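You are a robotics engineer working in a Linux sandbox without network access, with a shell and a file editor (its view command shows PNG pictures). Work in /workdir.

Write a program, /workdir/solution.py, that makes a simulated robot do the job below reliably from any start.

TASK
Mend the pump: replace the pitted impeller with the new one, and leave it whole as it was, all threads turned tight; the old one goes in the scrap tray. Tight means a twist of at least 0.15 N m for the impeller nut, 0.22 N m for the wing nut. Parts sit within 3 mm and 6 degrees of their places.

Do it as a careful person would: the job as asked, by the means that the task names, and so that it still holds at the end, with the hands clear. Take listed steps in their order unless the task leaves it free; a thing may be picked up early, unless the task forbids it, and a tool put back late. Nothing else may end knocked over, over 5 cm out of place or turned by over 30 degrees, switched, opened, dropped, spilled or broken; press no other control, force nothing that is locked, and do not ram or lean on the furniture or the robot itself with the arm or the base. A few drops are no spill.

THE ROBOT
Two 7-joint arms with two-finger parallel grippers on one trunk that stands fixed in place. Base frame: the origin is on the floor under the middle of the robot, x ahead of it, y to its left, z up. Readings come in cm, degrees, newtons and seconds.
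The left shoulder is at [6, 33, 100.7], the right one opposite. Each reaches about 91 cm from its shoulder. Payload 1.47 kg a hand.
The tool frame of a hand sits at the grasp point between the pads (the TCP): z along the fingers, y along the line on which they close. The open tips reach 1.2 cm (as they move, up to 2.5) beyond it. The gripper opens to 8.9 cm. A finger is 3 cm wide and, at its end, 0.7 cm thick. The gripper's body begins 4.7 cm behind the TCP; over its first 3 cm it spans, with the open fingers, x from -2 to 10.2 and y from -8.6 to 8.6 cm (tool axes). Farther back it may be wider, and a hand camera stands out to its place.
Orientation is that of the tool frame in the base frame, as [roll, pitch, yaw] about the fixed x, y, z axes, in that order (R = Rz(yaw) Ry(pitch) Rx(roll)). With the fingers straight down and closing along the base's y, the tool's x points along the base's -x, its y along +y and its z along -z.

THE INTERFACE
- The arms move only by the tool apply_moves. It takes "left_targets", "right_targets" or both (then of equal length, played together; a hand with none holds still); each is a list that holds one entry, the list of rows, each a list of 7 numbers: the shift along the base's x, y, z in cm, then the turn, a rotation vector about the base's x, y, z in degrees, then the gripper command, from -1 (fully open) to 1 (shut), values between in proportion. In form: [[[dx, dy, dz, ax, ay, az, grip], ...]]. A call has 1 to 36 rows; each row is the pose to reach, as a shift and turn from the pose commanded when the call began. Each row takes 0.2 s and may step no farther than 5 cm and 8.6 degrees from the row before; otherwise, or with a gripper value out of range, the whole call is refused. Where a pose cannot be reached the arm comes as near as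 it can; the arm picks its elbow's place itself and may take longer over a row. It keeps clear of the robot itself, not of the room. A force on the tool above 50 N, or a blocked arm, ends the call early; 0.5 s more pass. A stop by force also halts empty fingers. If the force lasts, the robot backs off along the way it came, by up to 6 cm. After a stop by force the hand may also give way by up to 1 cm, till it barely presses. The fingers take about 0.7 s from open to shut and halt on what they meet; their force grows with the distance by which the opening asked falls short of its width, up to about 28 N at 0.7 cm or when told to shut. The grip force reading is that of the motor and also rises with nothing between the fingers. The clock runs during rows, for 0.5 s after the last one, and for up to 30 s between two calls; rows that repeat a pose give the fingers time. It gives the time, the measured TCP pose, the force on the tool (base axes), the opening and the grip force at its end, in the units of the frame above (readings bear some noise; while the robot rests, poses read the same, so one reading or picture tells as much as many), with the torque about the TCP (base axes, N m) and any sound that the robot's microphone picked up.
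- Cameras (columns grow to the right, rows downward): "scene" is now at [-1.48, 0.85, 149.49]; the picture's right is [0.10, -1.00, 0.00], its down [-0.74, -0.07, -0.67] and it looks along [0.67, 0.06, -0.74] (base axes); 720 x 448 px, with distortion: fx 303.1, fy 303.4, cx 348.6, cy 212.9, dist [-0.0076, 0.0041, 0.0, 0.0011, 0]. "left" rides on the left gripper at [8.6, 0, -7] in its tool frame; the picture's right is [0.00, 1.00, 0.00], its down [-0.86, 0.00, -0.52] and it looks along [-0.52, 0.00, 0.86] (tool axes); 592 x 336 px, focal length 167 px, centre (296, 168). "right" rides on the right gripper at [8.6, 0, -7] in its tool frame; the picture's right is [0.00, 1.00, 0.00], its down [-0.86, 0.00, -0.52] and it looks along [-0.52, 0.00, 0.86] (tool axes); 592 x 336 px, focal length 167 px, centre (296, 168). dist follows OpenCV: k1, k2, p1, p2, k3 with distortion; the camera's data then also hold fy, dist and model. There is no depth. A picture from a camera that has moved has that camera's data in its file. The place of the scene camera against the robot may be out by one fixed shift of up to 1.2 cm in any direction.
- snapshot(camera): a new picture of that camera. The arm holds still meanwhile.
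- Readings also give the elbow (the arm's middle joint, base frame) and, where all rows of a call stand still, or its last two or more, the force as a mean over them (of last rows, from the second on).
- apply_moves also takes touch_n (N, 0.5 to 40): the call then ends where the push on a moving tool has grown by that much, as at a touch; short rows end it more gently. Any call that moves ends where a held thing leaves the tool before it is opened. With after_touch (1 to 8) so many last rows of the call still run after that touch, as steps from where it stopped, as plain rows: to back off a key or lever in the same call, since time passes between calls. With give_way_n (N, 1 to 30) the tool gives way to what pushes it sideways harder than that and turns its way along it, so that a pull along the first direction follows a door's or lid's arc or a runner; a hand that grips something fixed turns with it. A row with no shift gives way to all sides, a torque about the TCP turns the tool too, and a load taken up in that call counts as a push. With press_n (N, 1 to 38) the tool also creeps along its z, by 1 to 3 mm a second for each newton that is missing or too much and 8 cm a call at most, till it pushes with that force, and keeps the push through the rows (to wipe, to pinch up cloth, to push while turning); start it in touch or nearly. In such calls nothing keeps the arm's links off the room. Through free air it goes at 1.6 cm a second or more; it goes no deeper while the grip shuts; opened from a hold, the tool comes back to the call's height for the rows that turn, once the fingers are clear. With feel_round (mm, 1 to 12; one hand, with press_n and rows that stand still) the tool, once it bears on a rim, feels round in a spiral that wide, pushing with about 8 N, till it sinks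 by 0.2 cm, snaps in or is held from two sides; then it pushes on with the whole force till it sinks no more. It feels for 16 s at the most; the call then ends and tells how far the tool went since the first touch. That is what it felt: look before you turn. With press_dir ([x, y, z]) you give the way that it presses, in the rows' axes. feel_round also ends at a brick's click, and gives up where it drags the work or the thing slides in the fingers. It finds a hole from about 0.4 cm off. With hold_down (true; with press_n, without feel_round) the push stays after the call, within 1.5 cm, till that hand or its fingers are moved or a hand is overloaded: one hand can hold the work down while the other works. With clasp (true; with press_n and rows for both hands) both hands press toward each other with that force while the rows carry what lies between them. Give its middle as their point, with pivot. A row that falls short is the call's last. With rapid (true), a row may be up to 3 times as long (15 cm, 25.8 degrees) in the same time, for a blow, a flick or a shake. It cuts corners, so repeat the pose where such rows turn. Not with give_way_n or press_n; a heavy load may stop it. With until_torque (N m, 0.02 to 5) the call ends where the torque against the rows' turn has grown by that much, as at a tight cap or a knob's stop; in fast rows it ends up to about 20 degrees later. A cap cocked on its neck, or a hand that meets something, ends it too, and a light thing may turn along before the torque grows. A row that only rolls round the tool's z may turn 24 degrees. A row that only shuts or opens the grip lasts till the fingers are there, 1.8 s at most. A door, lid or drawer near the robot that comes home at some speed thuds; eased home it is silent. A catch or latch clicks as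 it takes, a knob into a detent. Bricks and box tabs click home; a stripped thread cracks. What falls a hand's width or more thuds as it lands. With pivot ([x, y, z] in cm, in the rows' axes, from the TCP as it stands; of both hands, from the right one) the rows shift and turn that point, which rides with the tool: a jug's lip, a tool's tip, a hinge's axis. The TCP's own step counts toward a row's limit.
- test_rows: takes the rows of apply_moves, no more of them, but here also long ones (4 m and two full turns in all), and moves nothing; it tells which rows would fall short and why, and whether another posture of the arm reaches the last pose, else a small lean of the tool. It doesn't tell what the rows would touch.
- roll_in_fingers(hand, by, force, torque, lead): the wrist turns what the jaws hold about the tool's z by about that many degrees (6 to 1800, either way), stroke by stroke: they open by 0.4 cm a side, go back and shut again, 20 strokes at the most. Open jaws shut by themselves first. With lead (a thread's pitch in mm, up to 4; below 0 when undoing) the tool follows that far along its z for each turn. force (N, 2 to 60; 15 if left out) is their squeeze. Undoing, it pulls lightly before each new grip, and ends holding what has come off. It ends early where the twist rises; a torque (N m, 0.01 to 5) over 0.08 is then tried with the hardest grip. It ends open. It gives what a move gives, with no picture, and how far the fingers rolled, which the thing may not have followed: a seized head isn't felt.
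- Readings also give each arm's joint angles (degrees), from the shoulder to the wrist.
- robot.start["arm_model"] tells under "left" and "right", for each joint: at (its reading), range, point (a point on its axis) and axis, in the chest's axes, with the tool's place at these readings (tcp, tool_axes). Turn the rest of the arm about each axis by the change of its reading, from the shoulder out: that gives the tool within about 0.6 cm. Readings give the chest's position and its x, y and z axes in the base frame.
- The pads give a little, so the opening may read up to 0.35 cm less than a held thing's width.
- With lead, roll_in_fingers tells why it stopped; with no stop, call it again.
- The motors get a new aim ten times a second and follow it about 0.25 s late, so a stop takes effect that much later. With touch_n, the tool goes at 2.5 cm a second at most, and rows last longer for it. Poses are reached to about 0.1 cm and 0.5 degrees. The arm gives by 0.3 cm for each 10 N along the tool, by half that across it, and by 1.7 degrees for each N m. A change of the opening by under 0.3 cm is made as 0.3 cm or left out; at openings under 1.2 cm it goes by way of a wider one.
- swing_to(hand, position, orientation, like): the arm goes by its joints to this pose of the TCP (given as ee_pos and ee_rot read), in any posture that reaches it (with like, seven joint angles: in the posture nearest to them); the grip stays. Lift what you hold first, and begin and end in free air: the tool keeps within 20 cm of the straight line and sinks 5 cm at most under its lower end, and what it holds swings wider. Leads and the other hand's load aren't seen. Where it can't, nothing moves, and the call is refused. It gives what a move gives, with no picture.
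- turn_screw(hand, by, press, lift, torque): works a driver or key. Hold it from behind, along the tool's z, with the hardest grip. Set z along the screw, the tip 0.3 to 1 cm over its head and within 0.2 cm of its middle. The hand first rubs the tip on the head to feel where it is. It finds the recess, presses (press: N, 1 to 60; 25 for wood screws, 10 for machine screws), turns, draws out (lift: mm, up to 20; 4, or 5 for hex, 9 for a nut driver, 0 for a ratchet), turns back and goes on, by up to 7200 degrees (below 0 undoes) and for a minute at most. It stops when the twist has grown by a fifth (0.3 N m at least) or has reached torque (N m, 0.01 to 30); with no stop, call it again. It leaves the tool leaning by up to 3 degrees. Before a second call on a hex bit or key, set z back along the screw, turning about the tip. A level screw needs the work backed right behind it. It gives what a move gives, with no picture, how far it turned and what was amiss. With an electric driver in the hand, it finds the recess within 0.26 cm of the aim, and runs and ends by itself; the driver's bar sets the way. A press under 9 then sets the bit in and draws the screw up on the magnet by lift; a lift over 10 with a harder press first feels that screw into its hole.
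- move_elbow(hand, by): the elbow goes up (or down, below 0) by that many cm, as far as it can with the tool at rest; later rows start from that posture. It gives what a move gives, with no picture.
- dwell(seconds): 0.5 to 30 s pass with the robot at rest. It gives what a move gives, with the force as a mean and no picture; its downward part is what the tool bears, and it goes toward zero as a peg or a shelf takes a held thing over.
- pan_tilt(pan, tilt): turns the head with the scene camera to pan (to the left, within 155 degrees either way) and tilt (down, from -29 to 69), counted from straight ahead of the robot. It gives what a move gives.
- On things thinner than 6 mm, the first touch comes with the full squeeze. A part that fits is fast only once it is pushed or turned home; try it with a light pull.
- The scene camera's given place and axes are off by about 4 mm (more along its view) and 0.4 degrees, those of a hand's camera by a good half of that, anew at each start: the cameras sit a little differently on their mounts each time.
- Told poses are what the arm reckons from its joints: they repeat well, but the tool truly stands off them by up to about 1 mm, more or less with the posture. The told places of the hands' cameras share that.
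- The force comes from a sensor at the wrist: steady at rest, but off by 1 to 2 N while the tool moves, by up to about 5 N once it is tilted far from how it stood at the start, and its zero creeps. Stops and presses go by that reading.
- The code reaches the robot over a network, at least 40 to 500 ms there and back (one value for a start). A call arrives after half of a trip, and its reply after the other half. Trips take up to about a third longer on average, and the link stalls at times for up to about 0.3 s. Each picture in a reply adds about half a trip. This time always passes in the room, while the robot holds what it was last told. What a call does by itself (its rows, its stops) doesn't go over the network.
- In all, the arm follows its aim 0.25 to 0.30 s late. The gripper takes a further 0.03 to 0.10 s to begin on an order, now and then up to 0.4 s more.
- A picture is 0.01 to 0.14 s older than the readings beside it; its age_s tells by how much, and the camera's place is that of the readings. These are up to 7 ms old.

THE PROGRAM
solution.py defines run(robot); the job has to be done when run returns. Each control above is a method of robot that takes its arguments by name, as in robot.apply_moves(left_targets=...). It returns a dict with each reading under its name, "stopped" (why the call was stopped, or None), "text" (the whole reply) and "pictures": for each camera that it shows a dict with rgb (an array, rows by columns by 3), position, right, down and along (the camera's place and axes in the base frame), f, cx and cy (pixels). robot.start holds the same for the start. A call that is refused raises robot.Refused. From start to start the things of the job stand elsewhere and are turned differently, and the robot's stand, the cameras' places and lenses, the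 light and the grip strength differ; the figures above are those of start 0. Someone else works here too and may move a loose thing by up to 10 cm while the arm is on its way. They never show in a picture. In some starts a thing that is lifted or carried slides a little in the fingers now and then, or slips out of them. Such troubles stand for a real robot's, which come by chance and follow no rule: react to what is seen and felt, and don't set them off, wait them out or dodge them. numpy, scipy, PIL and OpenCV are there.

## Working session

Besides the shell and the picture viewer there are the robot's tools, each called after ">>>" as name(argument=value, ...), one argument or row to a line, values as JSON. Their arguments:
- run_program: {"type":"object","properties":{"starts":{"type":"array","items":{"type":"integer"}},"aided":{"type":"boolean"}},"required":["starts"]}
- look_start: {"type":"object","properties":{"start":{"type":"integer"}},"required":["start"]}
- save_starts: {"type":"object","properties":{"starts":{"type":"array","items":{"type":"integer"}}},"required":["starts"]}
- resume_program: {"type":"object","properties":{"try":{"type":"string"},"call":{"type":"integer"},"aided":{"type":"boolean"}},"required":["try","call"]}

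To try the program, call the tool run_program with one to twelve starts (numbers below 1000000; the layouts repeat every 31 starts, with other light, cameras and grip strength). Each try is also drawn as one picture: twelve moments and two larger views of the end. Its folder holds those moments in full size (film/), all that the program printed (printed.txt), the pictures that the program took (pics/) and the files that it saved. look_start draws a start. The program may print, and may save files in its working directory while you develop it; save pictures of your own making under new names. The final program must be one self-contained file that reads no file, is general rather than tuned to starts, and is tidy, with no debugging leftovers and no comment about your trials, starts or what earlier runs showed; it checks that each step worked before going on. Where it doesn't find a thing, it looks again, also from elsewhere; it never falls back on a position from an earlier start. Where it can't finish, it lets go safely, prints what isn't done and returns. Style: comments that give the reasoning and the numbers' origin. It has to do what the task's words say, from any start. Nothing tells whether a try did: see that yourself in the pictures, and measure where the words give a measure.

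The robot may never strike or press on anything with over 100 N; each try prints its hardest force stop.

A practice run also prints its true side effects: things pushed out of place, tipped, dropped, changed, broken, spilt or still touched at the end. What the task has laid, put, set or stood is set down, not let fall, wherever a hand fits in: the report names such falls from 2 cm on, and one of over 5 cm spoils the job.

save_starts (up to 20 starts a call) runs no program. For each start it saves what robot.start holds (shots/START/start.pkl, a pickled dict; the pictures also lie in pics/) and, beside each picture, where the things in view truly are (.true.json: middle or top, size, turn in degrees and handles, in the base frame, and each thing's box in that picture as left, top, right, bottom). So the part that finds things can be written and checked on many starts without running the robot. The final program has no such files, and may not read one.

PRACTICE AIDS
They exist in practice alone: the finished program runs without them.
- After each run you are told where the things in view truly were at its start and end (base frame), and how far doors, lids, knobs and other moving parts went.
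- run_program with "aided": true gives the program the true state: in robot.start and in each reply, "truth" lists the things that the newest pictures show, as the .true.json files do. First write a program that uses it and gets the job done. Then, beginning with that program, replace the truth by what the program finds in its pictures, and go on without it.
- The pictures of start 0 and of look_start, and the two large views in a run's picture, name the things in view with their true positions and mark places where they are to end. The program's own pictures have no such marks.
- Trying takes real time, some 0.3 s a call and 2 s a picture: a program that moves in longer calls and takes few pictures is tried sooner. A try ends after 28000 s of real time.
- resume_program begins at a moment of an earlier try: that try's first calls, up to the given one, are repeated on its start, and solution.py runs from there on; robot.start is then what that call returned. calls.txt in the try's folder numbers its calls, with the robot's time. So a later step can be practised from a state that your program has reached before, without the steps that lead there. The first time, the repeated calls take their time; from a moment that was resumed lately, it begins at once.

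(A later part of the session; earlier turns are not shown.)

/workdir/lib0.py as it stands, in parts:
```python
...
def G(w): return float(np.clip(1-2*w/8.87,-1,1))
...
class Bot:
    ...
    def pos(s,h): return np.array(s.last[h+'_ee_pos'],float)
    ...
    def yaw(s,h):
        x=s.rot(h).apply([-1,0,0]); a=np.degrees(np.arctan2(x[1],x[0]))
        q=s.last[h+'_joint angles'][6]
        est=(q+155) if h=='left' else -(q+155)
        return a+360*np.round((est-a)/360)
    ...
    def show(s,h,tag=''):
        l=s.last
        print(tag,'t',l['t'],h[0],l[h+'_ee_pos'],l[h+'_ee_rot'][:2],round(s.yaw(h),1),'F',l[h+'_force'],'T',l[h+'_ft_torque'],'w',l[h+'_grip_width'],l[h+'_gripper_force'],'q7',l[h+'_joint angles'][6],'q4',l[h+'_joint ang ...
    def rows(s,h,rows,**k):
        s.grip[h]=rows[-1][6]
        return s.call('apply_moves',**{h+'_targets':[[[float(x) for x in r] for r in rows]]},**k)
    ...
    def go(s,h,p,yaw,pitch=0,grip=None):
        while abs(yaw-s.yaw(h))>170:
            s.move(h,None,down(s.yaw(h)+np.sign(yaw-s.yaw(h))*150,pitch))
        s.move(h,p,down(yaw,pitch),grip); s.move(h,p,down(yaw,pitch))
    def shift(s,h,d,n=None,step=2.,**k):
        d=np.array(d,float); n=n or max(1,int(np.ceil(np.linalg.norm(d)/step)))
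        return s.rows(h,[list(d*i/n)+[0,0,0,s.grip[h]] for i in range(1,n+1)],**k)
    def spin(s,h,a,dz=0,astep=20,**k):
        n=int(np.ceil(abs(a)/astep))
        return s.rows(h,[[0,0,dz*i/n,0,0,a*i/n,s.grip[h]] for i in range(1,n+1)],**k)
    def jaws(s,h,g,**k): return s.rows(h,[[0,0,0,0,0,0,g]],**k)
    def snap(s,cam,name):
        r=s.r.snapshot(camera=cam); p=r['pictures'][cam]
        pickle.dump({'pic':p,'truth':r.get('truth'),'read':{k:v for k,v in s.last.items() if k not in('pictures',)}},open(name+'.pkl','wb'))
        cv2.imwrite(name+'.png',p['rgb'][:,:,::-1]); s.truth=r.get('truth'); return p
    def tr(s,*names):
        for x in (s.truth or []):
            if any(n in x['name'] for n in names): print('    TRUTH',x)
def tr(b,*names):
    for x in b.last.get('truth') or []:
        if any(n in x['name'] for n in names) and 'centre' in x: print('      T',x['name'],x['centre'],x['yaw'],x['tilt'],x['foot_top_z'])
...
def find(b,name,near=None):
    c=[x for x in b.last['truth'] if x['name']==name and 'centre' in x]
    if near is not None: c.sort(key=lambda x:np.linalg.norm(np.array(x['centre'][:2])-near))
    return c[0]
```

>>> resume_program(
  try="009_start0",
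  call=282,
  aided=true,
)

```text
start 0: the program ran to its end; ended at 897 s after 116 calls; force stops 0; side effects: none; picture: runs/011_start0/film.png
truly, at the start (base frame, cm): new impeller middle [58.0, -19.8, 75.3], turned -58.0 degrees; pump cover middle [68.0, 5.0, 83.2], turned -90.0 degrees; wing nut middle [68.0, 11.8, 83.4], turned -90.0 degrees; wing nut middle [68.0, -1.8, 83.4], turned -90.0 degrees; scrap tray top [64.1, 23.8, 74.4], turned -69.0 degrees; scrap tray middle [64.1, 23.8, 75.5], turned -69.0 degrees
truly, at the end (base frame, cm): new impeller middle [68.0, 5.0, 81.1], turned -97.0 degrees; pump cover middle [54.5, 5.0, 75.8], turned -90.0 degrees; impeller nut middle [68.0, 5.0, 83.5], turned 156.0 degrees; wing nut middle [54.2, 16.9, 75.1], turned 161.0 degrees; wing nut middle [54.0, -7.0, 75.1], turned 160.0 degrees; pitted impeller middle [64.1, 23.8, 75.7], turned -90.0 degrees; scrap tray top [64.1, 23.8, 74.4], turned -69.0 degrees; scrap tray middle [64.1, 23.8, 75.5], turned -69.0 degrees; leaflet middle [90.8, 16.4, 87.3], turned -96.0 degrees
 grew by the amount asked; the commanded pose is now the measured one
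turn t 877.5 l [68.01, 5.05, 84.77] [-179.9, 0.1] 298.8 F [-0.8, -1.2, 0.6] T [0.06, -0.02, -0.04] w 2.18 28.0 q7 137.5 q4 62.6
      T impeller nut [68.0, 5.0, 83.5] -156.0 0 [82.7, 84.3]
tight t 878.8 l [68.0, 5.05, 84.77] [-179.9, 0.1] 295.0 F [-0.9, -0.8, 2.0] T [0.06, -0.03, 0.01] w 2.18 27.5 q7 134.0 q4 62.6
      T impeller nut [68.0, 5.0, 83.5] -160.0 0 [82.7, 84.3]
tight t 880.1 l [68.0, 5.05, 84.76] [180.0, 0.1] 291.1 F [-0.6, -0.4, 2.3] T [0.05, -0.05, 0.02] w 2.18 27.9 q7 130.3 q4 62.7
      T impeller nut [68.0, 5.0, 83.5] -164.0 0 [82.7, 84.3]
tight t 881.4 l [68.0, 5.05, 84.76] [-180.0, 0.1] 286.9 F [0.4, -0.4, 0.8] T [0.03, -0.04, 0.04] w 2.18 27.7 q7 126.4 q4 62.7
      T impeller nut [68.0, 5.0, 83.5] -168.0 0 [82.7, 84.3]
tight t 882.7 l [68.0, 5.05, 84.76] [-180.0, 0.1] 283.1 F [-0.5, 0.0, 1.7] T [0.04, -0.02, 0.05] w 2.18 27.8 q7 122.9 q4 62.7
      T impeller nut [68.0, 5.0, 83.5] -172.0 0 [82.7, 84.3]
tight t 884.1 l [67.99, 5.05, 84.76] [180.0, 0.1] 279.0 F [-0.1, -0.2, 2.4] T [0.05, -0.01, 0.06] w 2.18 27.8 q7 119.1 q4 62.8
      T impeller nut [68.0, 5.0, 83.5] -176.0 0 [82.7, 84.3]
tight t 885.4 l [67.99, 5.05, 84.76] [180.0, 0.1] 275.0 F [-0.5, -0.4, 2.4] T [0.05, -0.03, 0.06] w 2.18 27.7 q7 115.3 q4 62.8
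      T impeller nut [68.0, 5.0, 83.5] -180.0 0 [82.7, 84.3]
tight t 886.7 l [67.99, 5.05, 84.76] [180.0, 0.1] 271.0 F [-0.3, -0.5, 2.5] T [0.09, -0.04, 0.05] w 2.18 27.8 q7 111.5 q4 62.8
      T impeller nut [68.0, 5.0, 83.5] 176.0 0 [82.7, 84.3]
tight t 888.0 l [67.98, 5.04, 84.76] [180.0, 0.1] 267.0 F [-0.2, -0.3, 2.7] T [0.06, -0.03, 0.07] w 2.18 27.8 q7 107.9 q4 62.8
      T impeller nut [68.0, 5.0, 83.5] 172.0 0 [82.7, 84.3]
tight t 889.3 l [67.98, 5.05, 84.76] [180.0, 0.1] 262.9 F [0.0, -0.2, 2.5] T [0.05, 0.0, 0.08] w 2.18 27.7 q7 104.0 q4 62.8
      T impeller nut [68.0, 5.0, 83.5] 168.0 0 [82.7, 84.3]
tight t 890.6 l [67.98, 5.05, 84.76] [-179.9, 0.1] 259.0 F [-0.4, -0.1, 2.2] T [0.05, -0.06, 0.07] w 2.18 28.2 q7 100.3 q4 62.7
      T impeller nut [68.0, 5.0, 83.5] 164.0 0 [82.7, 84.3]
tight t 891.9 l [67.98, 5.05, 84.76] [-179.9, 0.1] 254.9 F [0.1, -0.8, 0.5] T [0.04, -0.1, 0.05] w 2.18 28.0 q7 96.5 q4 62.7
      T impeller nut [68.0, 5.0, 83.5] 160.0 0 [82.7, 84.3]
tight t 893.3 l [67.97, 5.05, 84.76] [-179.9, 0.1] 250.9 F [-0.2, 0.0, 0.0] T [0.03, -0.1, 0.02] w 2.18 27.5 q7 92.8 q4 62.7
      T impeller nut [68.0, 5.0, 83.5] 156.0 0 [82.7, 84.3]
```

```bash
cd /workdir; d=$(ls -d runs/* | tail -1); echo $d; cat $d/printed.txt | sed 's/; the commanded pose now lies.*//; s/stops so far: [0-9]*, the hardest at 71 N//'; tail -1 $d/calls.txt
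```

```text
runs/011_start0
 t 688.0 l [68.09, 4.78, 86.96] [-179.7, -0.1] 0.3 F [-0.3, -0.6, -0.2] T [0.09, -0.03, 0.0] w 0.0 21.9 q7 -145.1 q4 59.0
hub t 696.7 l [55.3, -15.37, 77.57] [180.0, -0.1] 29.0 F [-0.3, -0.1, 0.2] T [0.13, 0.0, -0.01] w 2.21 28.0 q7 -96.7 q4 59.4
      T new impeller [68.0, 4.9, 84.8] -90.0 0 [83.5, 86.2]
   >> apply_moves stopped in row 8 (left hand): the force on the tool changed by as much as was asked
ins 0 0 0 t 711.3 l [67.99, 5.0, 85.36] [-179.9, 0.3] 0.1 F [-0.6, -0.6, -2.4] T [0.11, -0.09, 0.01] w 2.21 28.2 q7 -145.0 q4 62.2
      T new impeller [68.1, 5.0, 83.1] -90.0 0 [81.8, 84.4]
      T new impeller [68.3, 5.0, 85.0] -90.0 1 [83.6, 86.4]
   >> apply_moves stopped in row 5 (left hand): the force on the tool changed by as much as was asked
ins 0.15 0 0 t 717.3 l [68.21, 5.02, 86.55] [179.7, -0.3] 0.1 F [-1.8, 0.2, -0.7] T [0.09, -0.09, -0.01] w 2.21 28.0 q7 -145.7 q4 58.4
      T new impeller [68.3, 5.0, 84.3] -90.0 1 [82.9, 85.7]
      T new impeller [68.1, 5.1, 84.9] -90.0 1 [83.5, 86.3]
   >> apply_moves stopped in row 12 (left hand): the force on the tool changed by as much as was asked
ins 0 0.15 0 t 725.1 l [67.95, 5.06, 83.36] [-179.9, -0.2] 0.1 F [-0.4, -0.3, -1.7] T [0.02, -0.02, 0.0] w 2.21 27.9 q7 -145.0 q4 62.9
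      T new impeller [68.0, 5.0, 81.1] -90.0 1 [79.8, 82.5]
      T new impeller [68.0, 5.3, 85.0] -90.0 1 [83.6, 86.4]
   >> apply_moves stopped in row 8 (left hand): the force on the tool changed by as much as was asked
ins 0 0.3 0 t 731.7 l [67.98, 5.19, 85.43] [-179.4, 0.0] 0.1 F [-0.4, -2.6, -0.9] T [0.0, -0.07, -0.01] w 2.21 27.8 q7 -145.5 q4 62.4
      T new impeller [68.0, 5.1, 83.2] -90.0 1 [81.8, 84.5]
   >> apply_moves the left tool went since the first touch: [-0.04, -0.16, -2.04] | stopped in row 3 (left hand): it sank and bears again, or is held from two sides; the commanded pose is now the measured one
feel t 735.6 l [67.95, 5.01, 83.37] [179.8, 0.0] 0.1 F [-0.9, -0.3, 0.3] T [0.03, -0.05, 0.0] w 2.21 27.8 q7 -144.7 q4 62.8
      T new impeller [68.0, 5.0, 81.1] -90.0 0 [79.8, 82.4]
      T new impeller [68.0, 5.0, 84.9] -86.0 0 [83.6, 86.2]
   >> apply_moves stopped in row 8 (left hand): the force on the tool changed by as much as was asked
ins 0 0 4 t 742.2 l [67.96, 5.02, 85.37] [179.7, -0.1] 4.1 F [-0.4, -0.3, -2.1] T [0.04, -0.05, 0.0] w 2.21 27.7 q7 -141.4 q4 61.1
      T new impeller [68.0, 5.0, 83.1] -86.0 0 [81.8, 84.4]
      T new impeller [68.1, 5.0, 84.9] -82.0 0 [83.6, 86.3]
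   >> apply_moves stopped in row 8 (left hand): the force on the tool changed by as much as was asked
ins 0 0 8 t 748.8 l [67.94, 5.07, 85.37] [-179.8, 0.3] 7.9 F [-0.8, -0.7, -1.6] T [0.04, -0.02, 0.0] w 2.21 27.7 q7 -137.8 q4 62.8
      T new impeller [68.0, 5.0, 83.1] -82.0 0 [81.8, 84.4]
      T new impeller [68.0, 5.0, 84.9] -75.0 0 [83.5, 86.2]
   >> apply_moves stopped in row 7 (left hand): the force on the tool changed by as much as was asked
ins 0 0 15 t 755.5 l [67.94, 5.04, 85.38] [-180.0, 0.0] 15.1 F [-0.2, -0.4, -2.2] T [0.07, -0.02, 0.0] w 2.21 28.4 q7 -131.1 q4 61.8
      T new impeller [68.0, 5.0, 83.1] -75.0 0 [81.8, 84.4]
twist t 758.8 l [67.96, 5.02, 84.07] [179.8, 0.1] -9.0 F [-3.0, 1.1, 4.7] T [0.04, 0.04, 0.13] w 2.21 27.9 q7 -153.4 q4 62.5
      T new impeller [68.0, 5.0, 81.8] -97.0 0 [80.5, 83.1]
      T new impeller [68.0, 5.0, 84.9] -86.0 0 [83.6, 86.3]
   >> apply_moves stopped in row 12 (left hand): the force on the tool changed by as much as was asked
ins 0 0 0 t 766.6 l [67.93, 5.03, 83.38] [179.7, -0.1] 0.3 F [-0.5, -0.3, -2.1] T [0.06, -0.08, 0.0] w 2.21 27.9 q7 -144.6 q4 62.6
      T new impeller [68.0, 5.0, 81.1] -86.0 0 [79.8, 82.4]
   >> apply_moves stopped in row 12 (left hand): the force on the tool changed by as much as was asked
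final t 772.0 l [67.97, 5.04, 83.37] [179.7, -0.1] 0.3 F [-0.4, -0.2, -1.6] T [0.03, -0.07, 0.0] w 2.21 27.6 q7 -144.6 q4 62.7
      T new impeller [68.0, 5.0, 81.1] -86.0 0 [79.8, 82.4]
      T new impeller [68.0, 5.0, 81.1] -86.0 0 [79.8, 82.4]
nut t 784.3 l [52.05, 23.92, 76.74] [-180.0, 0.1] -0.0 F [-0.3, -0.5, 0.1] T [0.07, -0.04, 0.0] w 2.18 28.2 q7 -155.2 q4 128.3
      T impeller nut [68.0, 5.1, 84.3] 23.0 1 [83.5, 85.2]
   >> apply_moves stopped in row 7 (left hand): the force on the tool changed by as much as was asked
nut 0 0 t 803.1 l [67.99, 4.97, 85.8] [179.9, -0.3] 299.8 F [-0.2, -0.3, 0.5] T [0.02, -0.02, -0.01] w 2.18 28.1 q7 144.8 q4 61.3
      T impeller nut [68.0, 5.0, 83.8] 22.0 0 [83.0, 84.6]
      T impeller nut [68.2, 5.0, 84.3] 23.0 1 [83.5, 85.1]
   >> apply_moves stopped in row 4 (left hand): the force on the tool changed by as much as was asked
nut 0.1 0 t 808.2 l [68.04, 4.92, 85.81] [-179.9, 0.1] 300.3 F [-3.5, 0.4, 0.6] T [0.08, -0.03, -0.01] w 2.21 28.5 q7 145.0 q4 61.2
      T impeller nut [68.0, 5.0, 83.8] 24.0 0 [83.0, 84.6]
      T impeller nut [68.2, 5.0, 84.3] 24.0 0 [83.5, 85.1]
   >> apply_moves stopped in row 5 (left hand): the force on the tool changed by as much as was asked
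nut 0.2 0 t 814.9 l [68.06, 4.86, 85.83] [179.9, -0.4] 300.3 F [-2.7, -1.7, 0.6] T [0.12, -0.09, 0.01] w 2.21 28.9 q7 145.3 q4 60.5
      T impeller nut [68.0, 5.0, 83.8] 27.0 0 [83.0, 84.6]
      T impeller nut [68.2, 5.2, 84.4] 27.0 1 [83.6, 85.2]
   >> apply_moves stopped in row 7 (left hand): the force on the tool changed by as much as was asked
nut 0.3 0 t 822.2 l [68.32, 4.99, 85.88] [-179.9, 0.2] 299.8 F [-0.1, -0.2, 0.9] T [0.04, -0.03, -0.01] w 2.21 27.6 q7 144.3 q4 60.2
      T impeller nut [68.3, 5.1, 83.9] 27.0 1 [83.1, 84.7]
   >> apply_moves the left tool went since the first touch: [-0.3, -0.14, -0.13] | stopped in row 3 (left hand): it sank and bears again, or is held from two sides; the commanded pose is now the measured one
feel t 829.0 l [68.04, 4.85, 85.77] [178.9, 0.6] 300.5 F [-0.1, -0.1, 0.4] T [0.04, -0.09, 0.0] w 2.21 27.7 q7 145.5 q4 63.8
      T impeller nut [68.0, 5.0, 83.8] 28.0 0 [83.0, 84.6]
      T impeller nut [67.9, 5.2, 84.4] 27.0 1 [83.6, 85.2]
   >> apply_moves stopped in row 5 (left hand): the force on the tool changed by as much as was asked
nut 0 0 t 834.3 l [68.05, 4.9, 85.79] [180.0, 0.2] 300.0 F [1.0, -2.6, 0.0] T [-0.01, -0.06, 0.0] w 2.21 27.3 q7 144.5 q4 61.8
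      T impeller nut [68.0, 5.0, 83.8] 26.0 0 [83.0, 84.6]
   >> apply_moves stopped in row 7 (left hand): the force on the tool changed by as much as was asked
on t 837.7 l [68.01, 4.98, 85.79] [180.0, 0.1] 300.0 F [-0.2, -1.0, 0.2] T [0.03, -0.04, 0.01] w 2.21 28.2 q7 144.5 q4 61.8
      T impeller nut [68.0, 5.0, 83.8] 26.0 0 [83.0, 84.6]
turn t 841.6 l [68.03, 5.04, 85.68] [-179.9, -0.2] -0.2 F [-0.8, -1.3, 2.5] T [0.08, -0.04, 0.01] w 2.21 27.4 q7 -140.2 q4 59.7
      T impeller nut [68.0, 5.0, 83.7] 85.0 0 [82.9, 84.5]
pull t 842.7 l [68.03, 5.04, 85.68] [-180.0, -0.2] -0.2 F [2.0, -2.3, -3.1] T [0.0, -0.11, 0.01] w 2.21 27.1 q7 -140.1 q4 59.6
      T impeller nut [68.0, 5.0, 83.7] 85.0 0 [82.9, 84.5]
turn t 854.9 l [67.98, 5.03, 85.36] [-179.9, -0.3] -0.2 F [-6.7, 1.2, 3.5] T [0.12, 0.05, 0.02] w 2.18 27.9 q7 -141.4 q4 60.1
      T impeller nut [68.0, 5.0, 83.6] 145.0 0 [82.8, 84.4]
pull t 856.0 l [67.98, 5.03, 85.36] [-179.9, -0.4] -0.2 F [-3.5, -0.7, -0.1] T [0.05, -0.05, 0.02] w 2.18 27.6 q7 -141.4 q4 60.1
      T impeller nut [68.0, 5.0, 83.6] 145.0 0 [82.8, 84.4]
turn t 869.2 l [68.0, 5.06, 84.95] [-180.0, -0.2] 0.0 F [-2.2, -0.6, 4.2] T [0.07, 0.04, 0.02] w 2.18 27.7 q7 -141.7 q4 60.7
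      T impeller nut [68.0, 5.0, 83.5] -154.0 0 [82.7, 84.3]
   >> apply_moves stopped in row 2 (left hand): the torque grew by the amount asked; the commanded pose is now the measured one
turn t 877.5 l [68.01, 5.05, 84.77] [-179.9, 0.1] 298.8 F [-0.8, -1.2, 0.6] T [0.06, -0.02, -0.04] w 2.18 28.0 q7 137.5 q4 62.6
      T impeller nut [68.0, 5.0, 83.5] -156.0 0 [82.7, 84.3]
tight t 878.8 l [68.0, 5.05, 84.77] [-179.9, 0.1] 295.0 F [-0.9, -0.8, 2.0] T [0.06, -0.03, 0.01] w 2.18 27.5 q7 134.0 q4 62.6
      T impeller nut [68.0, 5.0, 83.5] -160.0 0 [82.7, 84.3]
tight t 880.1 l [68.0, 5.05, 84.76] [180.0, 0.1] 291.1 F [-0.6, -0.4, 2.3] T [0.05, -0.05, 0.02] w 2.18 27.9 q7 130.3 q4 62.7
      T impeller nut [68.0, 5.0, 83.5] -164.0 0 [82.7, 84.3]
tight t 881.4 l [68.0, 5.05, 84.76] [-180.0, 0.1] 286.9 F [0.4, -0.4, 0.8] T [0.03, -0.04, 0.04] w 2.18 27.7 q7 126.4 q4 62.7
      T impeller nut [68.0, 5.0, 83.5] -168.0 0 [82.7, 84.3]
tight t 882.7 l [68.0, 5.05, 84.76] [-180.0, 0.1] 283.1 F [-0.5, 0.0, 1.7] T [0.04, -0.02, 0.05] w 2.18 27.8 q7 122.9 q4 62.7
      T impeller nut [68.0, 5.0, 83.5] -172.0 0 [82.7, 84.3]
tight t 884.1 l [67.99, 5.05, 84.76] [180.0, 0.1] 279.0 F [-0.1, -0.2, 2.4] T [0.05, -0.01, 0.06] w 2.18 27.8 q7 119.1 q4 62.8
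      T impeller nut [68.0, 5.0, 83.5] -176.0 0 [82.7, 84.3]
tight t 885.4 l [67.99, 5.05, 84.76] [180.0, 0.1] 275.0 F [-0.5, -0.4, 2.4] T [0.05, -0.03, 0.06] w 2.18 27.7 q7 115.3 q4 62.8
      T impeller nut [68.0, 5.0, 83.5] -180.0 0 [82.7, 84.3]
tight t 886.7 l [67.99, 5.05, 84.76] [180.0, 0.1] 271.0 F [-0.3, -0.5, 2.5] T [0.09, -0.04, 0.05] w 2.18 27.8 q7 111.5 q4 62.8
      T impeller nut [68.0, 5.0, 83.5] 176.0 0 [82.7, 84.3]
tight t 888.0 l [67.98, 5.04, 84.76] [180.0, 0.1] 267.0 F [-0.2, -0.3, 2.7] T [0.06, -0.03, 0.07] w 2.18 27.8 q7 107.9 q4 62.8
      T impeller nut [68.0, 5.0, 83.5] 172.0 0 [82.7, 84.3]
tight t 889.3 l [67.98, 5.05, 84.76] [180.0, 0.1] 262.9 F [0.0, -0.2, 2.5] T [0.05, 0.0, 0.08] w 2.18 27.7 q7 104.0 q4 62.8
      T impeller nut [68.0, 5.0, 83.5] 168.0 0 [82.7, 84.3]
tight t 890.6 l [67.98, 5.05, 84.76] [-179.9, 0.1] 259.0 F [-0.4, -0.1, 2.2] T [0.05, -0.06, 0.07] w 2.18 28.2 q7 100.3 q4 62.7
      T impeller nut [68.0, 5.0, 83.5] 164.0 0 [82.7, 84.3]
tight t 891.9 l [67.98, 5.05, 84.76] [-179.9, 0.1] 254.9 F [0.1, -0.8, 0.5] T [0.04, -0.1, 0.05] w 2.18 28.0 q7 96.5 q4 62.7
      T impeller nut [68.0, 5.0, 83.5] 160.0 0 [82.7, 84.3]
tight t 893.3 l [67.97, 5.05, 84.76] [-179.9, 0.1] 250.9 F [-0.2, 0.0, 0.0] T [0.03, -0.1, 0.02] w 2.18 27.5 q7 92.8 q4 62.7
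      T impeller nut [68.0, 5.0, 83.5] 156.0 0 [82.7, 84.3]
398 896.2 s snapshot
```

```bash
cd /workdir; cat lib0.py > solution.py; cat >> solution.py <<'E'
def run(robot):
    b=Bot(robot); h='left'; b.grip[h]=G(3.4)
    px,py=68,5
    b.snap(h,'f3'); tr(b,'impeller')
    t=find(b,'new impeller')
    b.go(h,[px,py,84.0],250); b.jaws(h,1); b.spin(h,-90-t['yaw']+1,astep=3); tr(b,'new','impeller nut'); b.jaws(h,G(3.2))
    z=find(b,'impeller nut')['foot_top_z'][0]+2.47+0.3
    b.go(h,[px,py,z],310)
    for i in range(6):
        b.jaws(h,1)
        b.rows(h,[[0,0,-0.125*i/18,0,0,-20*i,1] for i in range(1,16)],until_torque=0.08); b.show(h,'turn'); tr(b,'impeller nut','new')
        if b.last['stopped']: break
        b.jaws(h,G(3.2)); b.spin(h,310-b.yaw(h),astep=23)
    if b.yaw(h)<90:  b.jaws(h,G(3.2)); b.spin(h,300-b.yaw(h),astep=23); b.jaws(h,1)
    for i in range(10):
        b.spin(h,-4,astep=2); b.show(h,'tight'); tr(b,'impeller nut','new')
        if abs(b.last['left_ft_torque'][2])>0.33: break
    b.jaws(h,G(3.4)); b.shift(h,[0,0,4]); b.snap(h,'f3'); tr(b,'impeller nut','new')
    b.go(h,[54.5,5,89],0,grip=G(5.5)); b.snap(h,'c0'); x,y,_=find(b,'pump cover')['centre']
    b.go(h,[x,y,78.0],0); b.jaws(h,1); b.show(h,'cover'); b.shift(h,[0,0,11.5]); b.go(h,[px,py,89.5],0); b.snap(h,'c1')
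    for dx,dy,a in [(0,0,0),(0.12,0,0),(0,0.12,0),(0,0,1.5),(0.25,0.1,0),(0,0,3),(0,0,0)]:
        if abs(b.last['left_grip_width']-4.2)>0.2: print('not held'); return
        b.go(h,[px+dx,py+dy,87.6],a); tr(b,'cover')
        b.shift(h,[0,0,-2.6],n=10,touch_n=7); b.show(h,f'cov {dx} {dy} {a}'); tr(b,'cover')
        if b.pos(h)[2]>85.7:
            b.rows(h,[[0,0,0,0,0,0,1]]*3,press_n=8,feel_round=4); b.show(h,'feel'); tr(b,'cover'); print([k for k in b.last.keys() if 'went' in k], b.last['stopped'])
        b.shift(h,[0,0,87.6-b.pos(h)[2]],n=3)
    b.shift(h,[0,0,-2.6],n=10,touch_n=7); b.show(h,'cov'); tr(b,'cover')
    if b.pos(h)[2]>85.7: b.rows(h,[[0,0,0,0,0,0,1]]*3,press_n=8,feel_round=4); b.show(h,'feel')
    b.jaws(h,G(5.5)); b.shift(h,[0,0,4]); tr(b,'cover')
    b.go(h,[54.2,16.9,89],0,grip=G(4.6)); b.snap(h,'w0'); t=find(b,'wing nut',[54,17]); x,y,_=t['centre']; yaw=(t['yaw']+30)%180-30
    b.go(h,[x,y,76.7],yaw); b.jaws(h,1); b.show(h,'wing'); b.snap(h,'w1'); b.shift(h,[0,0,11.5]); b.go(h,[px,11.8,87.5],270); b.snap(h,'w2')
    for dx,dy in [(0,0),(0.15,0),(0,0.2),(0.3,0),(0,0)]:
        if abs(b.last['left_grip_width']-1.6)>0.2: print('not held'); return
        b.go(h,[px+dx,11.8+dy,86.3],270); tr(b,'wing')
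        b.shift(h,[0,0,-1.2],n=8,touch_n=4); b.show(h,f'wing {dx} {dy}'); tr(b,'wing')
        if dx==0.3:
            b.rows(h,[[0,0,0,0,0,0,1]]*3,press_n=8,feel_round=4); b.show(h,'feel'); tr(b,'wing')
        b.shift(h,[0,0,86.3-b.pos(h)[2]],n=1)
    b.shift(h,[0,0,-1.2],n=8,touch_n=4); b.show(h,'on'); tr(b,'wing')
    b.rows(h,[[0,0,-0.1-0.06*i/8,0,0,-22.5*i,1] for i in range(1,9)]); b.show(h,'turn'); tr(b,'wing')
    b.shift(h,[0,0,0.5],n=1); b.show(h,'pull'); tr(b,'wing'); b.shift(h,[0,0,-0.5],n=1)
E
```

```text
(no output)
```

>>> resume_program(
  try="011_start0",
  call=398,
  aided=true,
)

```text
start 0: the program ran to its end; ended at 1159 s after 120 calls; force stops 0; side effects: pump wing is still touched; picture: runs/012_start0/film.png
truly, at the start (base frame, cm): new impeller middle [58.0, -19.8, 75.3], turned -58.0 degrees; pump cover middle [68.0, 5.0, 83.2], turned -90.0 degrees; wing nut middle [68.0, 11.8, 83.4], turned -90.0 degrees; wing nut middle [68.0, -1.8, 83.4], turned -90.0 degrees; scrap tray top [64.1, 23.8, 74.4], turned -69.0 degrees; scrap tray middle [64.1, 23.8, 75.5], turned -69.0 degrees
truly, at the end (base frame, cm): pump cover middle [68.0, 5.1, 83.2], turned -90.0 degrees; impeller nut middle [68.0, 5.0, 83.2], turned -66.0 degrees; wing nut middle [68.0, 11.8, 84.1], turned -91.0 degrees; wing nut middle [54.0, -7.0, 75.1], turned 160.0 degrees; pitted impeller middle [64.1, 23.8, 75.7], turned -90.0 degrees; scrap tray top [64.1, 23.8, 74.4], turned -69.0 degrees; scrap tray middle [64.1, 23.8, 75.5], turned -69.0 degrees; leaflet middle [90.8, 16.4, 87.3], turned -96.0 degrees
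0, 11.8, 84.2] 90.0 0 [83.0, 85.3]
      T wing nut [54.0, -7.0, 75.1] 160.0 0 [74.0, 76.3]
      T wing nut [68.4, 11.7, 84.7] 90.0 0 [83.6, 85.9]
      T wing nut [54.0, -7.0, 75.1] 160.0 0 [74.0, 76.3]
   >> apply_moves stopped in row 6 (left hand): the force on the tool changed by as much as was asked; the commanded pose now lies on the row's line, as far along as the tool got
wing 0.3 0 t 1136.3 l [68.31, 11.82, 85.99] [179.8, 0.0] 269.9 F [0.2, -0.3, 0.2] T [0.06, 0.0, 0.0] w 1.56 28.2 q7 107.8 q4 72.4
      T wing nut [68.4, 11.7, 84.3] 90.0 0 [83.2, 85.5]
      T wing nut [54.0, -7.0, 75.1] 160.0 0 [74.0, 76.3]
   >> apply_moves the left tool went since the first touch: [-0.44, 0.13, -0.11] | stopped in row 3 (left hand): it sank and bears again, or is held from two sides; the commanded pose is now the measured one
feel t 1146.1 l [67.89, 11.93, 85.86] [179.3, 0.5] 269.6 F [0.3, -0.8, 1.0] T [0.1, -0.03, 0.0] w 1.56 28.3 q7 107.3 q4 75.4
      T wing nut [68.0, 11.8, 84.2] 88.0 0 [83.0, 85.3]
      T wing nut [54.0, -7.0, 75.1] 160.0 0 [74.0, 76.3]
      T wing nut [68.1, 11.6, 84.7] 88.0 1 [83.5, 85.8]
      T wing nut [54.0, -7.0, 75.1] 160.0 0 [74.0, 76.3]
   >> apply_moves stopped in row 4 (left hand): the force on the tool changed by as much as was asked; the commanded pose now lies on the row's line, as far along as the tool got
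wing 0 0 t 1151.0 l [67.96, 11.75, 85.97] [-179.8, 0.0] 269.7 F [0.0, -0.3, 0.1] T [0.08, 0.0, 0.0] w 1.56 27.7 q7 107.6 q4 73.1
      T wing nut [68.0, 11.8, 84.2] 88.0 0 [83.0, 85.3]
      T wing nut [54.0, -7.0, 75.1] 160.0 0 [74.0, 76.3]
   >> apply_moves stopped in row 3 (left hand): the force on the tool changed by as much as was asked; the commanded pose now lies on the row's line, as far along as the tool got
on t 1153.7 l [67.94, 11.77, 85.99] [-179.8, 0.0] 269.7 F [-0.2, -0.5, 0.0] T [0.08, 0.0, 0.0] w 1.56 28.0 q7 107.5 q4 73.1
      T wing nut [68.0, 11.8, 84.2] 88.0 0 [83.0, 85.3]
      T wing nut [54.0, -7.0, 75.1] 160.0 0 [74.0, 76.3]
turn t 1156.2 l [67.94, 11.94, 85.9] [179.8, 0.3] 90.1 F [-5.4, 2.9, 2.6] T [0.18, 0.01, 0.01] w 1.56 28.0 q7 -59.9 q4 72.5
      T wing nut [68.0, 11.8, 84.1] -91.0 0 [83.0, 85.3]
      T wing nut [54.0, -7.0, 75.1] 160.0 0 [74.0, 76.3]
pull t 1157.3 l [67.95, 11.94, 85.9] [179.7, 0.3] 90.1 F [-2.1, 2.0, -4.5] T [0.11, 0.01, 0.01] w 1.56 28.2 q7 -60.0 q4 72.2
      T wing nut [68.0, 11.8, 84.1] -91.0 0 [83.0, 85.3]
      T wing nut [54.0, -7.0, 75.1] 160.0 0 [74.0, 76.3]
```

```bash
cd /workdir; d=$(ls -d runs/* | tail -1); echo $d; cat $d/printed.txt | sed 's/; the commanded pose now lies.*//; s/stops so far: [0-9]*, the hardest at 71 N//' | grep -v "54.0, -7.0"; tail -1 $d/calls.txt
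```

```text
runs/012_start0
      T new impeller [68.0, 5.0, 81.1] -97.0 0 [79.8, 82.4]
      T impeller nut [68.0, 5.0, 83.5] 156.0 0 [82.7, 84.3]
      T pitted impeller [64.1, 23.8, 75.7] -90.0 0 [74.4, 77.0]
      T new impeller [68.0, 5.0, 81.1] -89.0 0 [79.8, 82.4]
      T impeller nut [68.0, 5.0, 83.5] 162.0 0 [82.7, 84.3]
turn t 913.5 l [68.01, 5.05, 85.32] [179.9, 0.2] 9.9 F [0.1, -0.6, -0.2] T [0.03, -0.04, -0.03] w 2.18 28.2 q7 -133.3 q4 61.6
      T new impeller [68.0, 5.0, 81.1] -89.0 0 [79.8, 82.4]
      T impeller nut [68.0, 5.0, 83.4] -137.0 0 [82.6, 84.2]
turn t 925.6 l [68.0, 5.05, 85.2] [180.0, 0.2] 9.9 F [0.2, -0.4, 0.1] T [0.07, -0.09, -0.03] w 2.21 28.0 q7 -133.4 q4 61.8
      T new impeller [68.0, 5.0, 81.1] -89.0 0 [79.8, 82.4]
      T impeller nut [68.0, 5.0, 83.3] -77.0 0 [82.5, 84.1]
turn t 936.1 l [68.01, 5.06, 85.14] [180.0, 0.2] 9.9 F [-0.3, -0.1, 0.1] T [0.07, -0.03, -0.02] w 2.21 27.7 q7 -133.3 q4 61.7
      T new impeller [68.0, 5.0, 81.1] -89.0 0 [79.8, 82.4]
      T impeller nut [68.0, 5.0, 83.2] -17.0 0 [82.4, 84.0]
   >> apply_moves stopped in row 4 (left hand): the torque grew by the amount asked; the commanded pose is now the measured one
turn t 944.2 l [67.95, 5.07, 85.16] [-179.9, 0.2] 268.5 F [-0.5, 0.3, -0.1] T [0.06, -0.05, -0.06] w 2.18 27.8 q7 108.9 q4 62.6
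      T new impeller [68.0, 5.0, 81.1] -89.0 0 [79.8, 82.4]
      T impeller nut [68.0, 5.0, 83.2] -55.0 0 [82.4, 84.0]
tight t 945.5 l [67.95, 5.07, 85.16] [-179.9, 0.2] 264.9 F [-0.4, 0.5, 0.2] T [0.1, -0.04, 0.1] w 2.18 27.8 q7 105.5 q4 62.5
      T new impeller [68.0, 5.0, 81.1] -89.0 0 [79.8, 82.4]
      T impeller nut [68.0, 5.0, 83.2] -59.0 0 [82.4, 84.0]
tight t 946.9 l [67.95, 5.06, 85.16] [-179.9, 0.1] 260.8 F [-0.6, -0.5, 0.2] T [0.08, -0.08, 0.17] w 2.18 27.7 q7 101.7 q4 62.4
      T new impeller [68.0, 5.0, 81.1] -89.0 0 [79.8, 82.4]
      T impeller nut [68.0, 5.0, 83.2] -62.0 0 [82.4, 84.0]
tight t 948.1 l [67.95, 5.07, 85.16] [-179.9, 0.2] 256.8 F [-1.1, -0.2, 0.3] T [0.1, -0.11, 0.15] w 2.21 28.2 q7 98.0 q4 62.4
      T new impeller [68.0, 5.0, 81.1] -89.0 0 [79.8, 82.4]
      T impeller nut [68.0, 5.0, 83.2] -63.0 0 [82.4, 84.0]
tight t 949.4 l [67.95, 5.06, 85.16] [-179.9, 0.2] 253.0 F [-0.5, -0.7, -0.2] T [0.15, -0.01, 0.15] w 2.21 27.8 q7 94.5 q4 62.3
      T new impeller [68.0, 5.0, 81.1] -89.0 0 [79.8, 82.4]
      T impeller nut [68.0, 5.0, 83.2] -64.0 0 [82.4, 84.0]
tight t 950.7 l [67.96, 5.09, 85.15] [-179.9, 0.1] 248.9 F [-1.8, 0.2, 0.6] T [0.09, -0.16, 0.1] w 2.21 28.1 q7 90.6 q4 62.3
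      T new impeller [68.0, 5.0, 81.1] -89.0 0 [79.8, 82.4]
      T impeller nut [68.0, 5.0, 83.2] -64.0 0 [82.4, 84.0]
tight t 952.1 l [67.93, 5.02, 85.15] [-179.8, 0.1] 244.7 F [-1.0, 0.4, -0.1] T [0.06, -0.08, 0.11] w 2.21 27.5 q7 86.8 q4 62.1
      T new impeller [68.0, 5.0, 81.1] -89.0 0 [79.8, 82.4]
      T impeller nut [68.0, 5.0, 83.2] -64.0 0 [82.4, 84.0]
tight t 953.4 l [67.94, 5.04, 85.15] [-179.8, 0.0] 240.7 F [-0.2, -0.4, -0.1] T [0.04, -0.08, 0.15] w 2.18 27.9 q7 83.0 q4 62.1
      T new impeller [68.0, 5.0, 81.1] -89.0 0 [79.8, 82.4]
      T impeller nut [68.0, 5.0, 83.2] -64.0 0 [82.4, 84.0]
tight t 954.7 l [67.95, 5.06, 85.15] [-179.8, 0.0] 237.0 F [-0.4, -0.4, 0.1] T [0.11, -0.03, 0.2] w 2.18 28.0 q7 79.6 q4 62.2
      T new impeller [68.0, 5.0, 81.1] -89.0 0 [79.8, 82.4]
      T impeller nut [68.0, 5.0, 83.2] -65.0 0 [82.4, 84.0]
tight t 956.0 l [67.93, 5.04, 85.15] [-179.9, 0.2] 232.8 F [0.2, 0.1, -0.1] T [0.09, -0.03, 0.23] w 2.21 28.1 q7 75.6 q4 62.2
      T new impeller [68.0, 5.0, 81.1] -89.0 0 [79.8, 82.4]
      T impeller nut [68.0, 5.0, 83.2] -65.0 0 [82.4, 84.0]
tight t 957.4 l [67.92, 5.03, 85.15] [-179.8, 0.2] 228.9 F [-1.0, 0.0, 0.1] T [0.08, -0.04, 0.16] w 2.21 27.9 q7 71.9 q4 62.1
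      T new impeller [68.0, 5.0, 81.1] -89.0 0 [79.8, 82.4]
      T impeller nut [68.0, 5.0, 83.2] -66.0 0 [82.4, 84.0]
      T new impeller [68.0, 5.0, 81.1] -89.0 0 [79.8, 82.4]
      T impeller nut [68.0, 5.0, 83.2] -66.0 0 [82.4, 84.0]
cover t 975.7 l [54.48, 5.06, 77.97] [-180.0, 0.0] -0.4 F [-0.7, 0.0, 0.1] T [0.32, 0.02, 0.05] w 4.22 27.5 q7 -131.6 q4 105.5
      T pump cover [68.0, 5.0, 85.4] -90.0 0 [83.6, 87.2]
   >> apply_moves stopped in row 10 (left hand): the force on the tool changed by as much as was asked
cov 0 0 0 t 987.0 l [68.03, 5.01, 85.36] [180.0, 0.0] -0.1 F [0.0, -0.1, -1.5] T [0.01, 0.01, -0.02] w 4.22 28.0 q7 -143.6 q4 61.1
      T pump cover [68.0, 5.0, 83.2] -90.0 0 [81.4, 85.0]
      T pump cover [68.1, 4.9, 85.4] -90.0 0 [83.6, 87.2]
   >> apply_moves stopped in row 6 (left hand): the force on the tool changed by as much as was asked
cov 0.12 0 0 t 992.7 l [68.17, 4.95, 86.99] [179.9, 0.0] -0.1 F [-0.3, 0.3, -1.6] T [0.45, -0.13, -0.06] w 4.22 27.5 q7 -144.1 q4 58.8
      T pump cover [68.1, 4.9, 84.8] -90.0 3 [82.7, 87.0]
   >> apply_moves the left tool went since the first touch: [0.03, 0.14, -0.19]
feel t 1011.4 l [68.09, 5.12, 85.13] [-179.6, 0.1] -0.5 F [-7.3, -6.7, 5.7] T [0.08, 0.03, 0.14] w 4.22 27.9 q7 -144.4 q4 61.4
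      T pump cover [68.1, 5.1, 83.2] -90.0 0 [81.4, 85.0]
['the left tool went since the first touch'] None
      T pump cover [68.0, 5.2, 85.5] -89.0 1 [83.6, 87.5]
cov 0 0.12 0 t 1019.6 l [68.05, 5.08, 85.19] [179.7, 0.3] -0.2 F [1.2, -3.0, 1.5] T [0.24, 0.03, -0.13] w 4.22 28.3 q7 -143.8 q4 61.5
      T pump cover [68.0, 5.1, 83.2] -89.0 0 [81.4, 85.1]
      T pump cover [68.0, 4.9, 85.7] -88.0 1 [83.8, 87.6]
   >> apply_moves stopped in row 6 (left hand): the force on the tool changed by as much as was asked
cov 0 0 1.5 t 1025.9 l [68.12, 5.02, 86.9] [-179.8, 0.4] 1.4 F [0.3, 0.1, -2.3] T [0.05, -0.02, -0.03] w 4.22 27.6 q7 -142.8 q4 60.3
      T pump cover [68.1, 5.0, 84.9] -88.0 1 [83.0, 86.9]
   >> apply_moves the left tool went since the first touch: [-0.13, 0.02, -1.78] | stopped in row 3 (left hand): it sank and bears again, or is held from two sides; the commanded pose is now the measured one
feel t 1031.1 l [67.96, 5.0, 85.14] [179.8, 0.6] 1.0 F [0.2, -0.1, -0.7] T [-0.02, -0.01, -0.08] w 4.22 27.5 q7 -142.4 q4 62.4
      T pump cover [68.0, 4.9, 83.2] -90.0 0 [81.4, 85.0]
['the left tool went since the first touch'] stopped in row 3 (left hand): it sank and bears again, or is held from two sides; the commanded pose is now the measured one
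      T pump cover [68.2, 5.1, 85.6] -91.0 1 [83.7, 87.6]
   >> apply_moves stopped in row 6 (left hand): the force on the tool changed by as much as was asked
cov 0.25 0.1 0 t 1037.2 l [68.26, 5.07, 86.82] [179.7, 0.2] 0.1 F [-0.6, -0.6, -1.6] T [0.08, 0.05, -0.03] w 4.22 27.8 q7 -144.2 q4 59.1
      T pump cover [68.2, 5.0, 84.9] -91.0 1 [82.9, 86.9]
   >> apply_moves the left tool went since the first touch: [-0.24, -0.09, -1.82] | stopped in row 3 (left hand): it sank and bears again, or is held from two sides; the commanded pose is now the measured one
feel t 1045.2 l [68.07, 5.11, 85.06] [-179.9, 0.5] 1.3 F [-0.4, -1.4, -1.6] T [0.16, 0.0, 0.01] w 4.22 28.3 q7 -142.5 q4 62.5
      T pump cover [68.1, 5.1, 83.2] -90.0 0 [81.4, 85.0]
['the left tool went since the first touch'] stopped in row 3 (left hand): it sank and bears again, or is held from two sides; the commanded pose is now the measured one
      T pump cover [68.0, 4.9, 85.8] -89.0 1 [83.9, 87.7]
   >> apply_moves stopped in row 7 (left hand): the force on the tool changed by as much as was asked
cov 0 0 3 t 1051.2 l [67.98, 5.04, 86.59] [179.8, -0.3] 2.8 F [0.0, 0.1, -3.8] T [0.07, 0.01, -0.02] w 4.22 28.0 q7 -141.6 q4 59.6
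      T pump cover [67.9, 5.0, 84.8] -90.0 0 [82.9, 86.6]
   >> apply_moves the left tool went since the first touch: [0.09, 0.16, -0.08] | stopped in row 3 (left hand): it sank and bears again, or is held from two sides; the commanded pose is now the measured one
feel t 1061.2 l [68.09, 5.12, 84.95] [-179.8, 0.2] 3.3 F [-0.8, -0.4, -1.0] T [-0.08, -0.02, -0.05] w 4.22 28.1 q7 -141.0 q4 62.1
      T pump cover [68.0, 5.1, 83.2] -90.0 0 [81.4, 85.0]
['the left tool went since the first touch'] stopped in row 3 (left hand): it sank and bears again, or is held from two sides; the commanded pose is now the measured one
      T pump cover [68.0, 5.0, 85.9] -93.0 0 [84.1, 87.7]
   >> apply_moves stopped in row 7 (left hand): the force on the tool changed by as much as was asked
cov 0 0 0 t 1067.3 l [68.07, 5.04, 86.77] [180.0, 0.4] -0.2 F [-0.2, -0.1, -2.3] T [0.02, -0.01, -0.01] w 4.22 27.7 q7 -144.5 q4 60.5
      T pump cover [68.0, 5.0, 85.0] -94.0 0 [83.2, 86.8]
   >> apply_moves the left tool went since the first touch: [-0.35, 0.37, -0.81] | stopped in row 3 (left hand): it sank and bears again, or is held from two sides; the commanded pose is now the measured one
feel t 1073.7 l [67.71, 5.36, 85.94] [-174.4, -0.2] 0.9 F [0.2, 0.7, -1.2] T [-0.02, -0.01, 0.02] w 4.22 28.1 q7 -145.2 q4 67.9
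      T pump cover [67.6, 5.2, 84.3] -93.0 6 [81.5, 87.0]
['the left tool went since the first touch'] stopped in row 3 (left hand): it sank and bears again, or is held from two sides; the commanded pose is now the measured one
   >> apply_moves stopped in row 10 (left hand): the force on the tool changed by as much as was asked
cov t 1077.9 l [67.76, 5.39, 85.97] [-174.5, -0.1] 0.9 F [-0.5, -0.2, -1.7] T [0.03, -0.04, -0.01] w 4.22 28.2 q7 -145.3 q4 67.6
      T pump cover [67.7, 5.2, 84.3] -93.0 6 [81.5, 87.0]
   >> apply_moves the left tool went since the first touch: [0.31, -0.26, -1.15] | stopped in row 3 (left hand): it sank and bears again, or is held from two sides; the commanded pose is now the measured one
feel t 1090.3 l [68.08, 5.13, 84.79] [-179.9, 1.1] 4.2 F [0.4, -1.4, -1.2] T [-0.06, -0.03, 0.02] w 4.15 27.9 q7 -139.7 q4 63.9
      T pump cover [68.0, 5.1, 83.2] -90.0 0 [81.4, 85.0]
wing t 1101.4 l [54.23, 16.93, 76.71] [-180.0, -0.3] -18.9 F [0.1, -0.3, 0.1] T [0.07, 0.03, 0.0] w 1.6 27.9 q7 -161.6 q4 118.3
      T wing nut [68.0, 11.9, 84.7] 90.0 0 [83.6, 85.9]
   >> apply_moves stopped in row 5 (left hand): the force on the tool changed by as much as was asked
wing 0 0 t 1120.0 l [67.94, 11.78, 85.77] [-180.0, 0.0] 269.9 F [-0.1, -0.9, 0.5] T [0.05, -0.03, -0.02] w 1.6 27.9 q7 108.0 q4 73.6
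      T wing nut [68.0, 11.8, 84.2] 90.0 0 [83.0, 85.3]
      T wing nut [68.2, 11.9, 84.6] 90.0 1 [83.4, 85.7]
   >> apply_moves stopped in row 6 (left hand): the force on the tool changed by as much as was asked
wing 0.15 0 t 1125.5 l [68.21, 11.87, 85.93] [-179.8, 0.1] 269.9 F [0.2, -0.2, 0.5] T [0.08, 0.0, -0.01] w 1.6 27.5 q7 107.8 q4 72.1
      T wing nut [68.3, 11.9, 84.3] 90.0 0 [83.2, 85.5]
      T wing nut [68.0, 12.0, 84.7] 90.0 0 [83.5, 85.8]
   >> apply_moves stopped in row 6 (left hand): the force on the tool changed by as much as was asked
wing 0 0.2 t 1130.9 l [67.94, 11.89, 85.84] [179.7, 0.1] 270.4 F [0.1, -0.5, 0.5] T [0.04, 0.02, -0.02] w 1.56 27.7 q7 108.3 q4 74.2
      T wing nut [68.0, 11.8, 84.2] 90.0 0 [83.0, 85.3]
      T wing nut [68.4, 11.7, 84.7] 90.0 0 [83.6, 85.9]
   >> apply_moves stopped in row 6 (left hand): the force on the tool changed by as much as was asked
wing 0.3 0 t 1136.3 l [68.31, 11.82, 85.99] [179.8, 0.0] 269.9 F [0.2, -0.3, 0.2] T [0.06, 0.0, 0.0] w 1.56 28.2 q7 107.8 q4 72.4
      T wing nut [68.4, 11.7, 84.3] 90.0 0 [83.2, 85.5]
   >> apply_moves the left tool went since the first touch: [-0.44, 0.13, -0.11] | stopped in row 3 (left hand): it sank and bears again, or is held from two sides; the commanded pose is now the measured one
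feel t 1146.1 l [67.89, 11.93, 85.86] [179.3, 0.5] 269.6 F [0.3, -0.8, 1.0] T [0.1, -0.03, 0.0] w 1.56 28.3 q7 107.3 q4 75.4
      T wing nut [68.0, 11.8, 84.2] 88.0 0 [83.0, 85.3]
      T wing nut [68.1, 11.6, 84.7] 88.0 1 [83.5, 85.8]
   >> apply_moves stopped in row 4 (left hand): the force on the tool changed by as much as was asked
wing 0 0 t 1151.0 l [67.96, 11.75, 85.97] [-179.8, 0.0] 269.7 F [0.0, -0.3, 0.1] T [0.08, 0.0, 0.0] w 1.56 27.7 q7 107.6 q4 73.1
      T wing nut [68.0, 11.8, 84.2] 88.0 0 [83.0, 85.3]
   >> apply_moves stopped in row 3 (left hand): the force on the tool changed by as much as was asked
on t 1153.7 l [67.94, 11.77, 85.99] [-179.8, 0.0] 269.7 F [-0.2, -0.5, 0.0] T [0.08, 0.0, 0.0] w 1.56 28.0 q7 107.5 q4 73.1
      T wing nut [68.0, 11.8, 84.2] 88.0 0 [83.0, 85.3]
turn t 1156.2 l [67.94, 11.94, 85.9] [179.8, 0.3] 90.1 F [-5.4, 2.9, 2.6] T [0.18, 0.01, 0.01] w 1.56 28.0 q7 -59.9 q4 72.5
      T wing nut [68.0, 11.8, 84.1] -91.0 0 [83.0, 85.3]
pull t 1157.3 l [67.95, 11.94, 85.9] [179.7, 0.3] 90.1 F [-2.1, 2.0, -4.5] T [0.11, 0.01, 0.01] w 1.56 28.2 q7 -60.0 q4 72.2
      T wing nut [68.0, 11.8, 84.1] -91.0 0 [83.0, 85.3]
518 1158.4 s apply_moves
```

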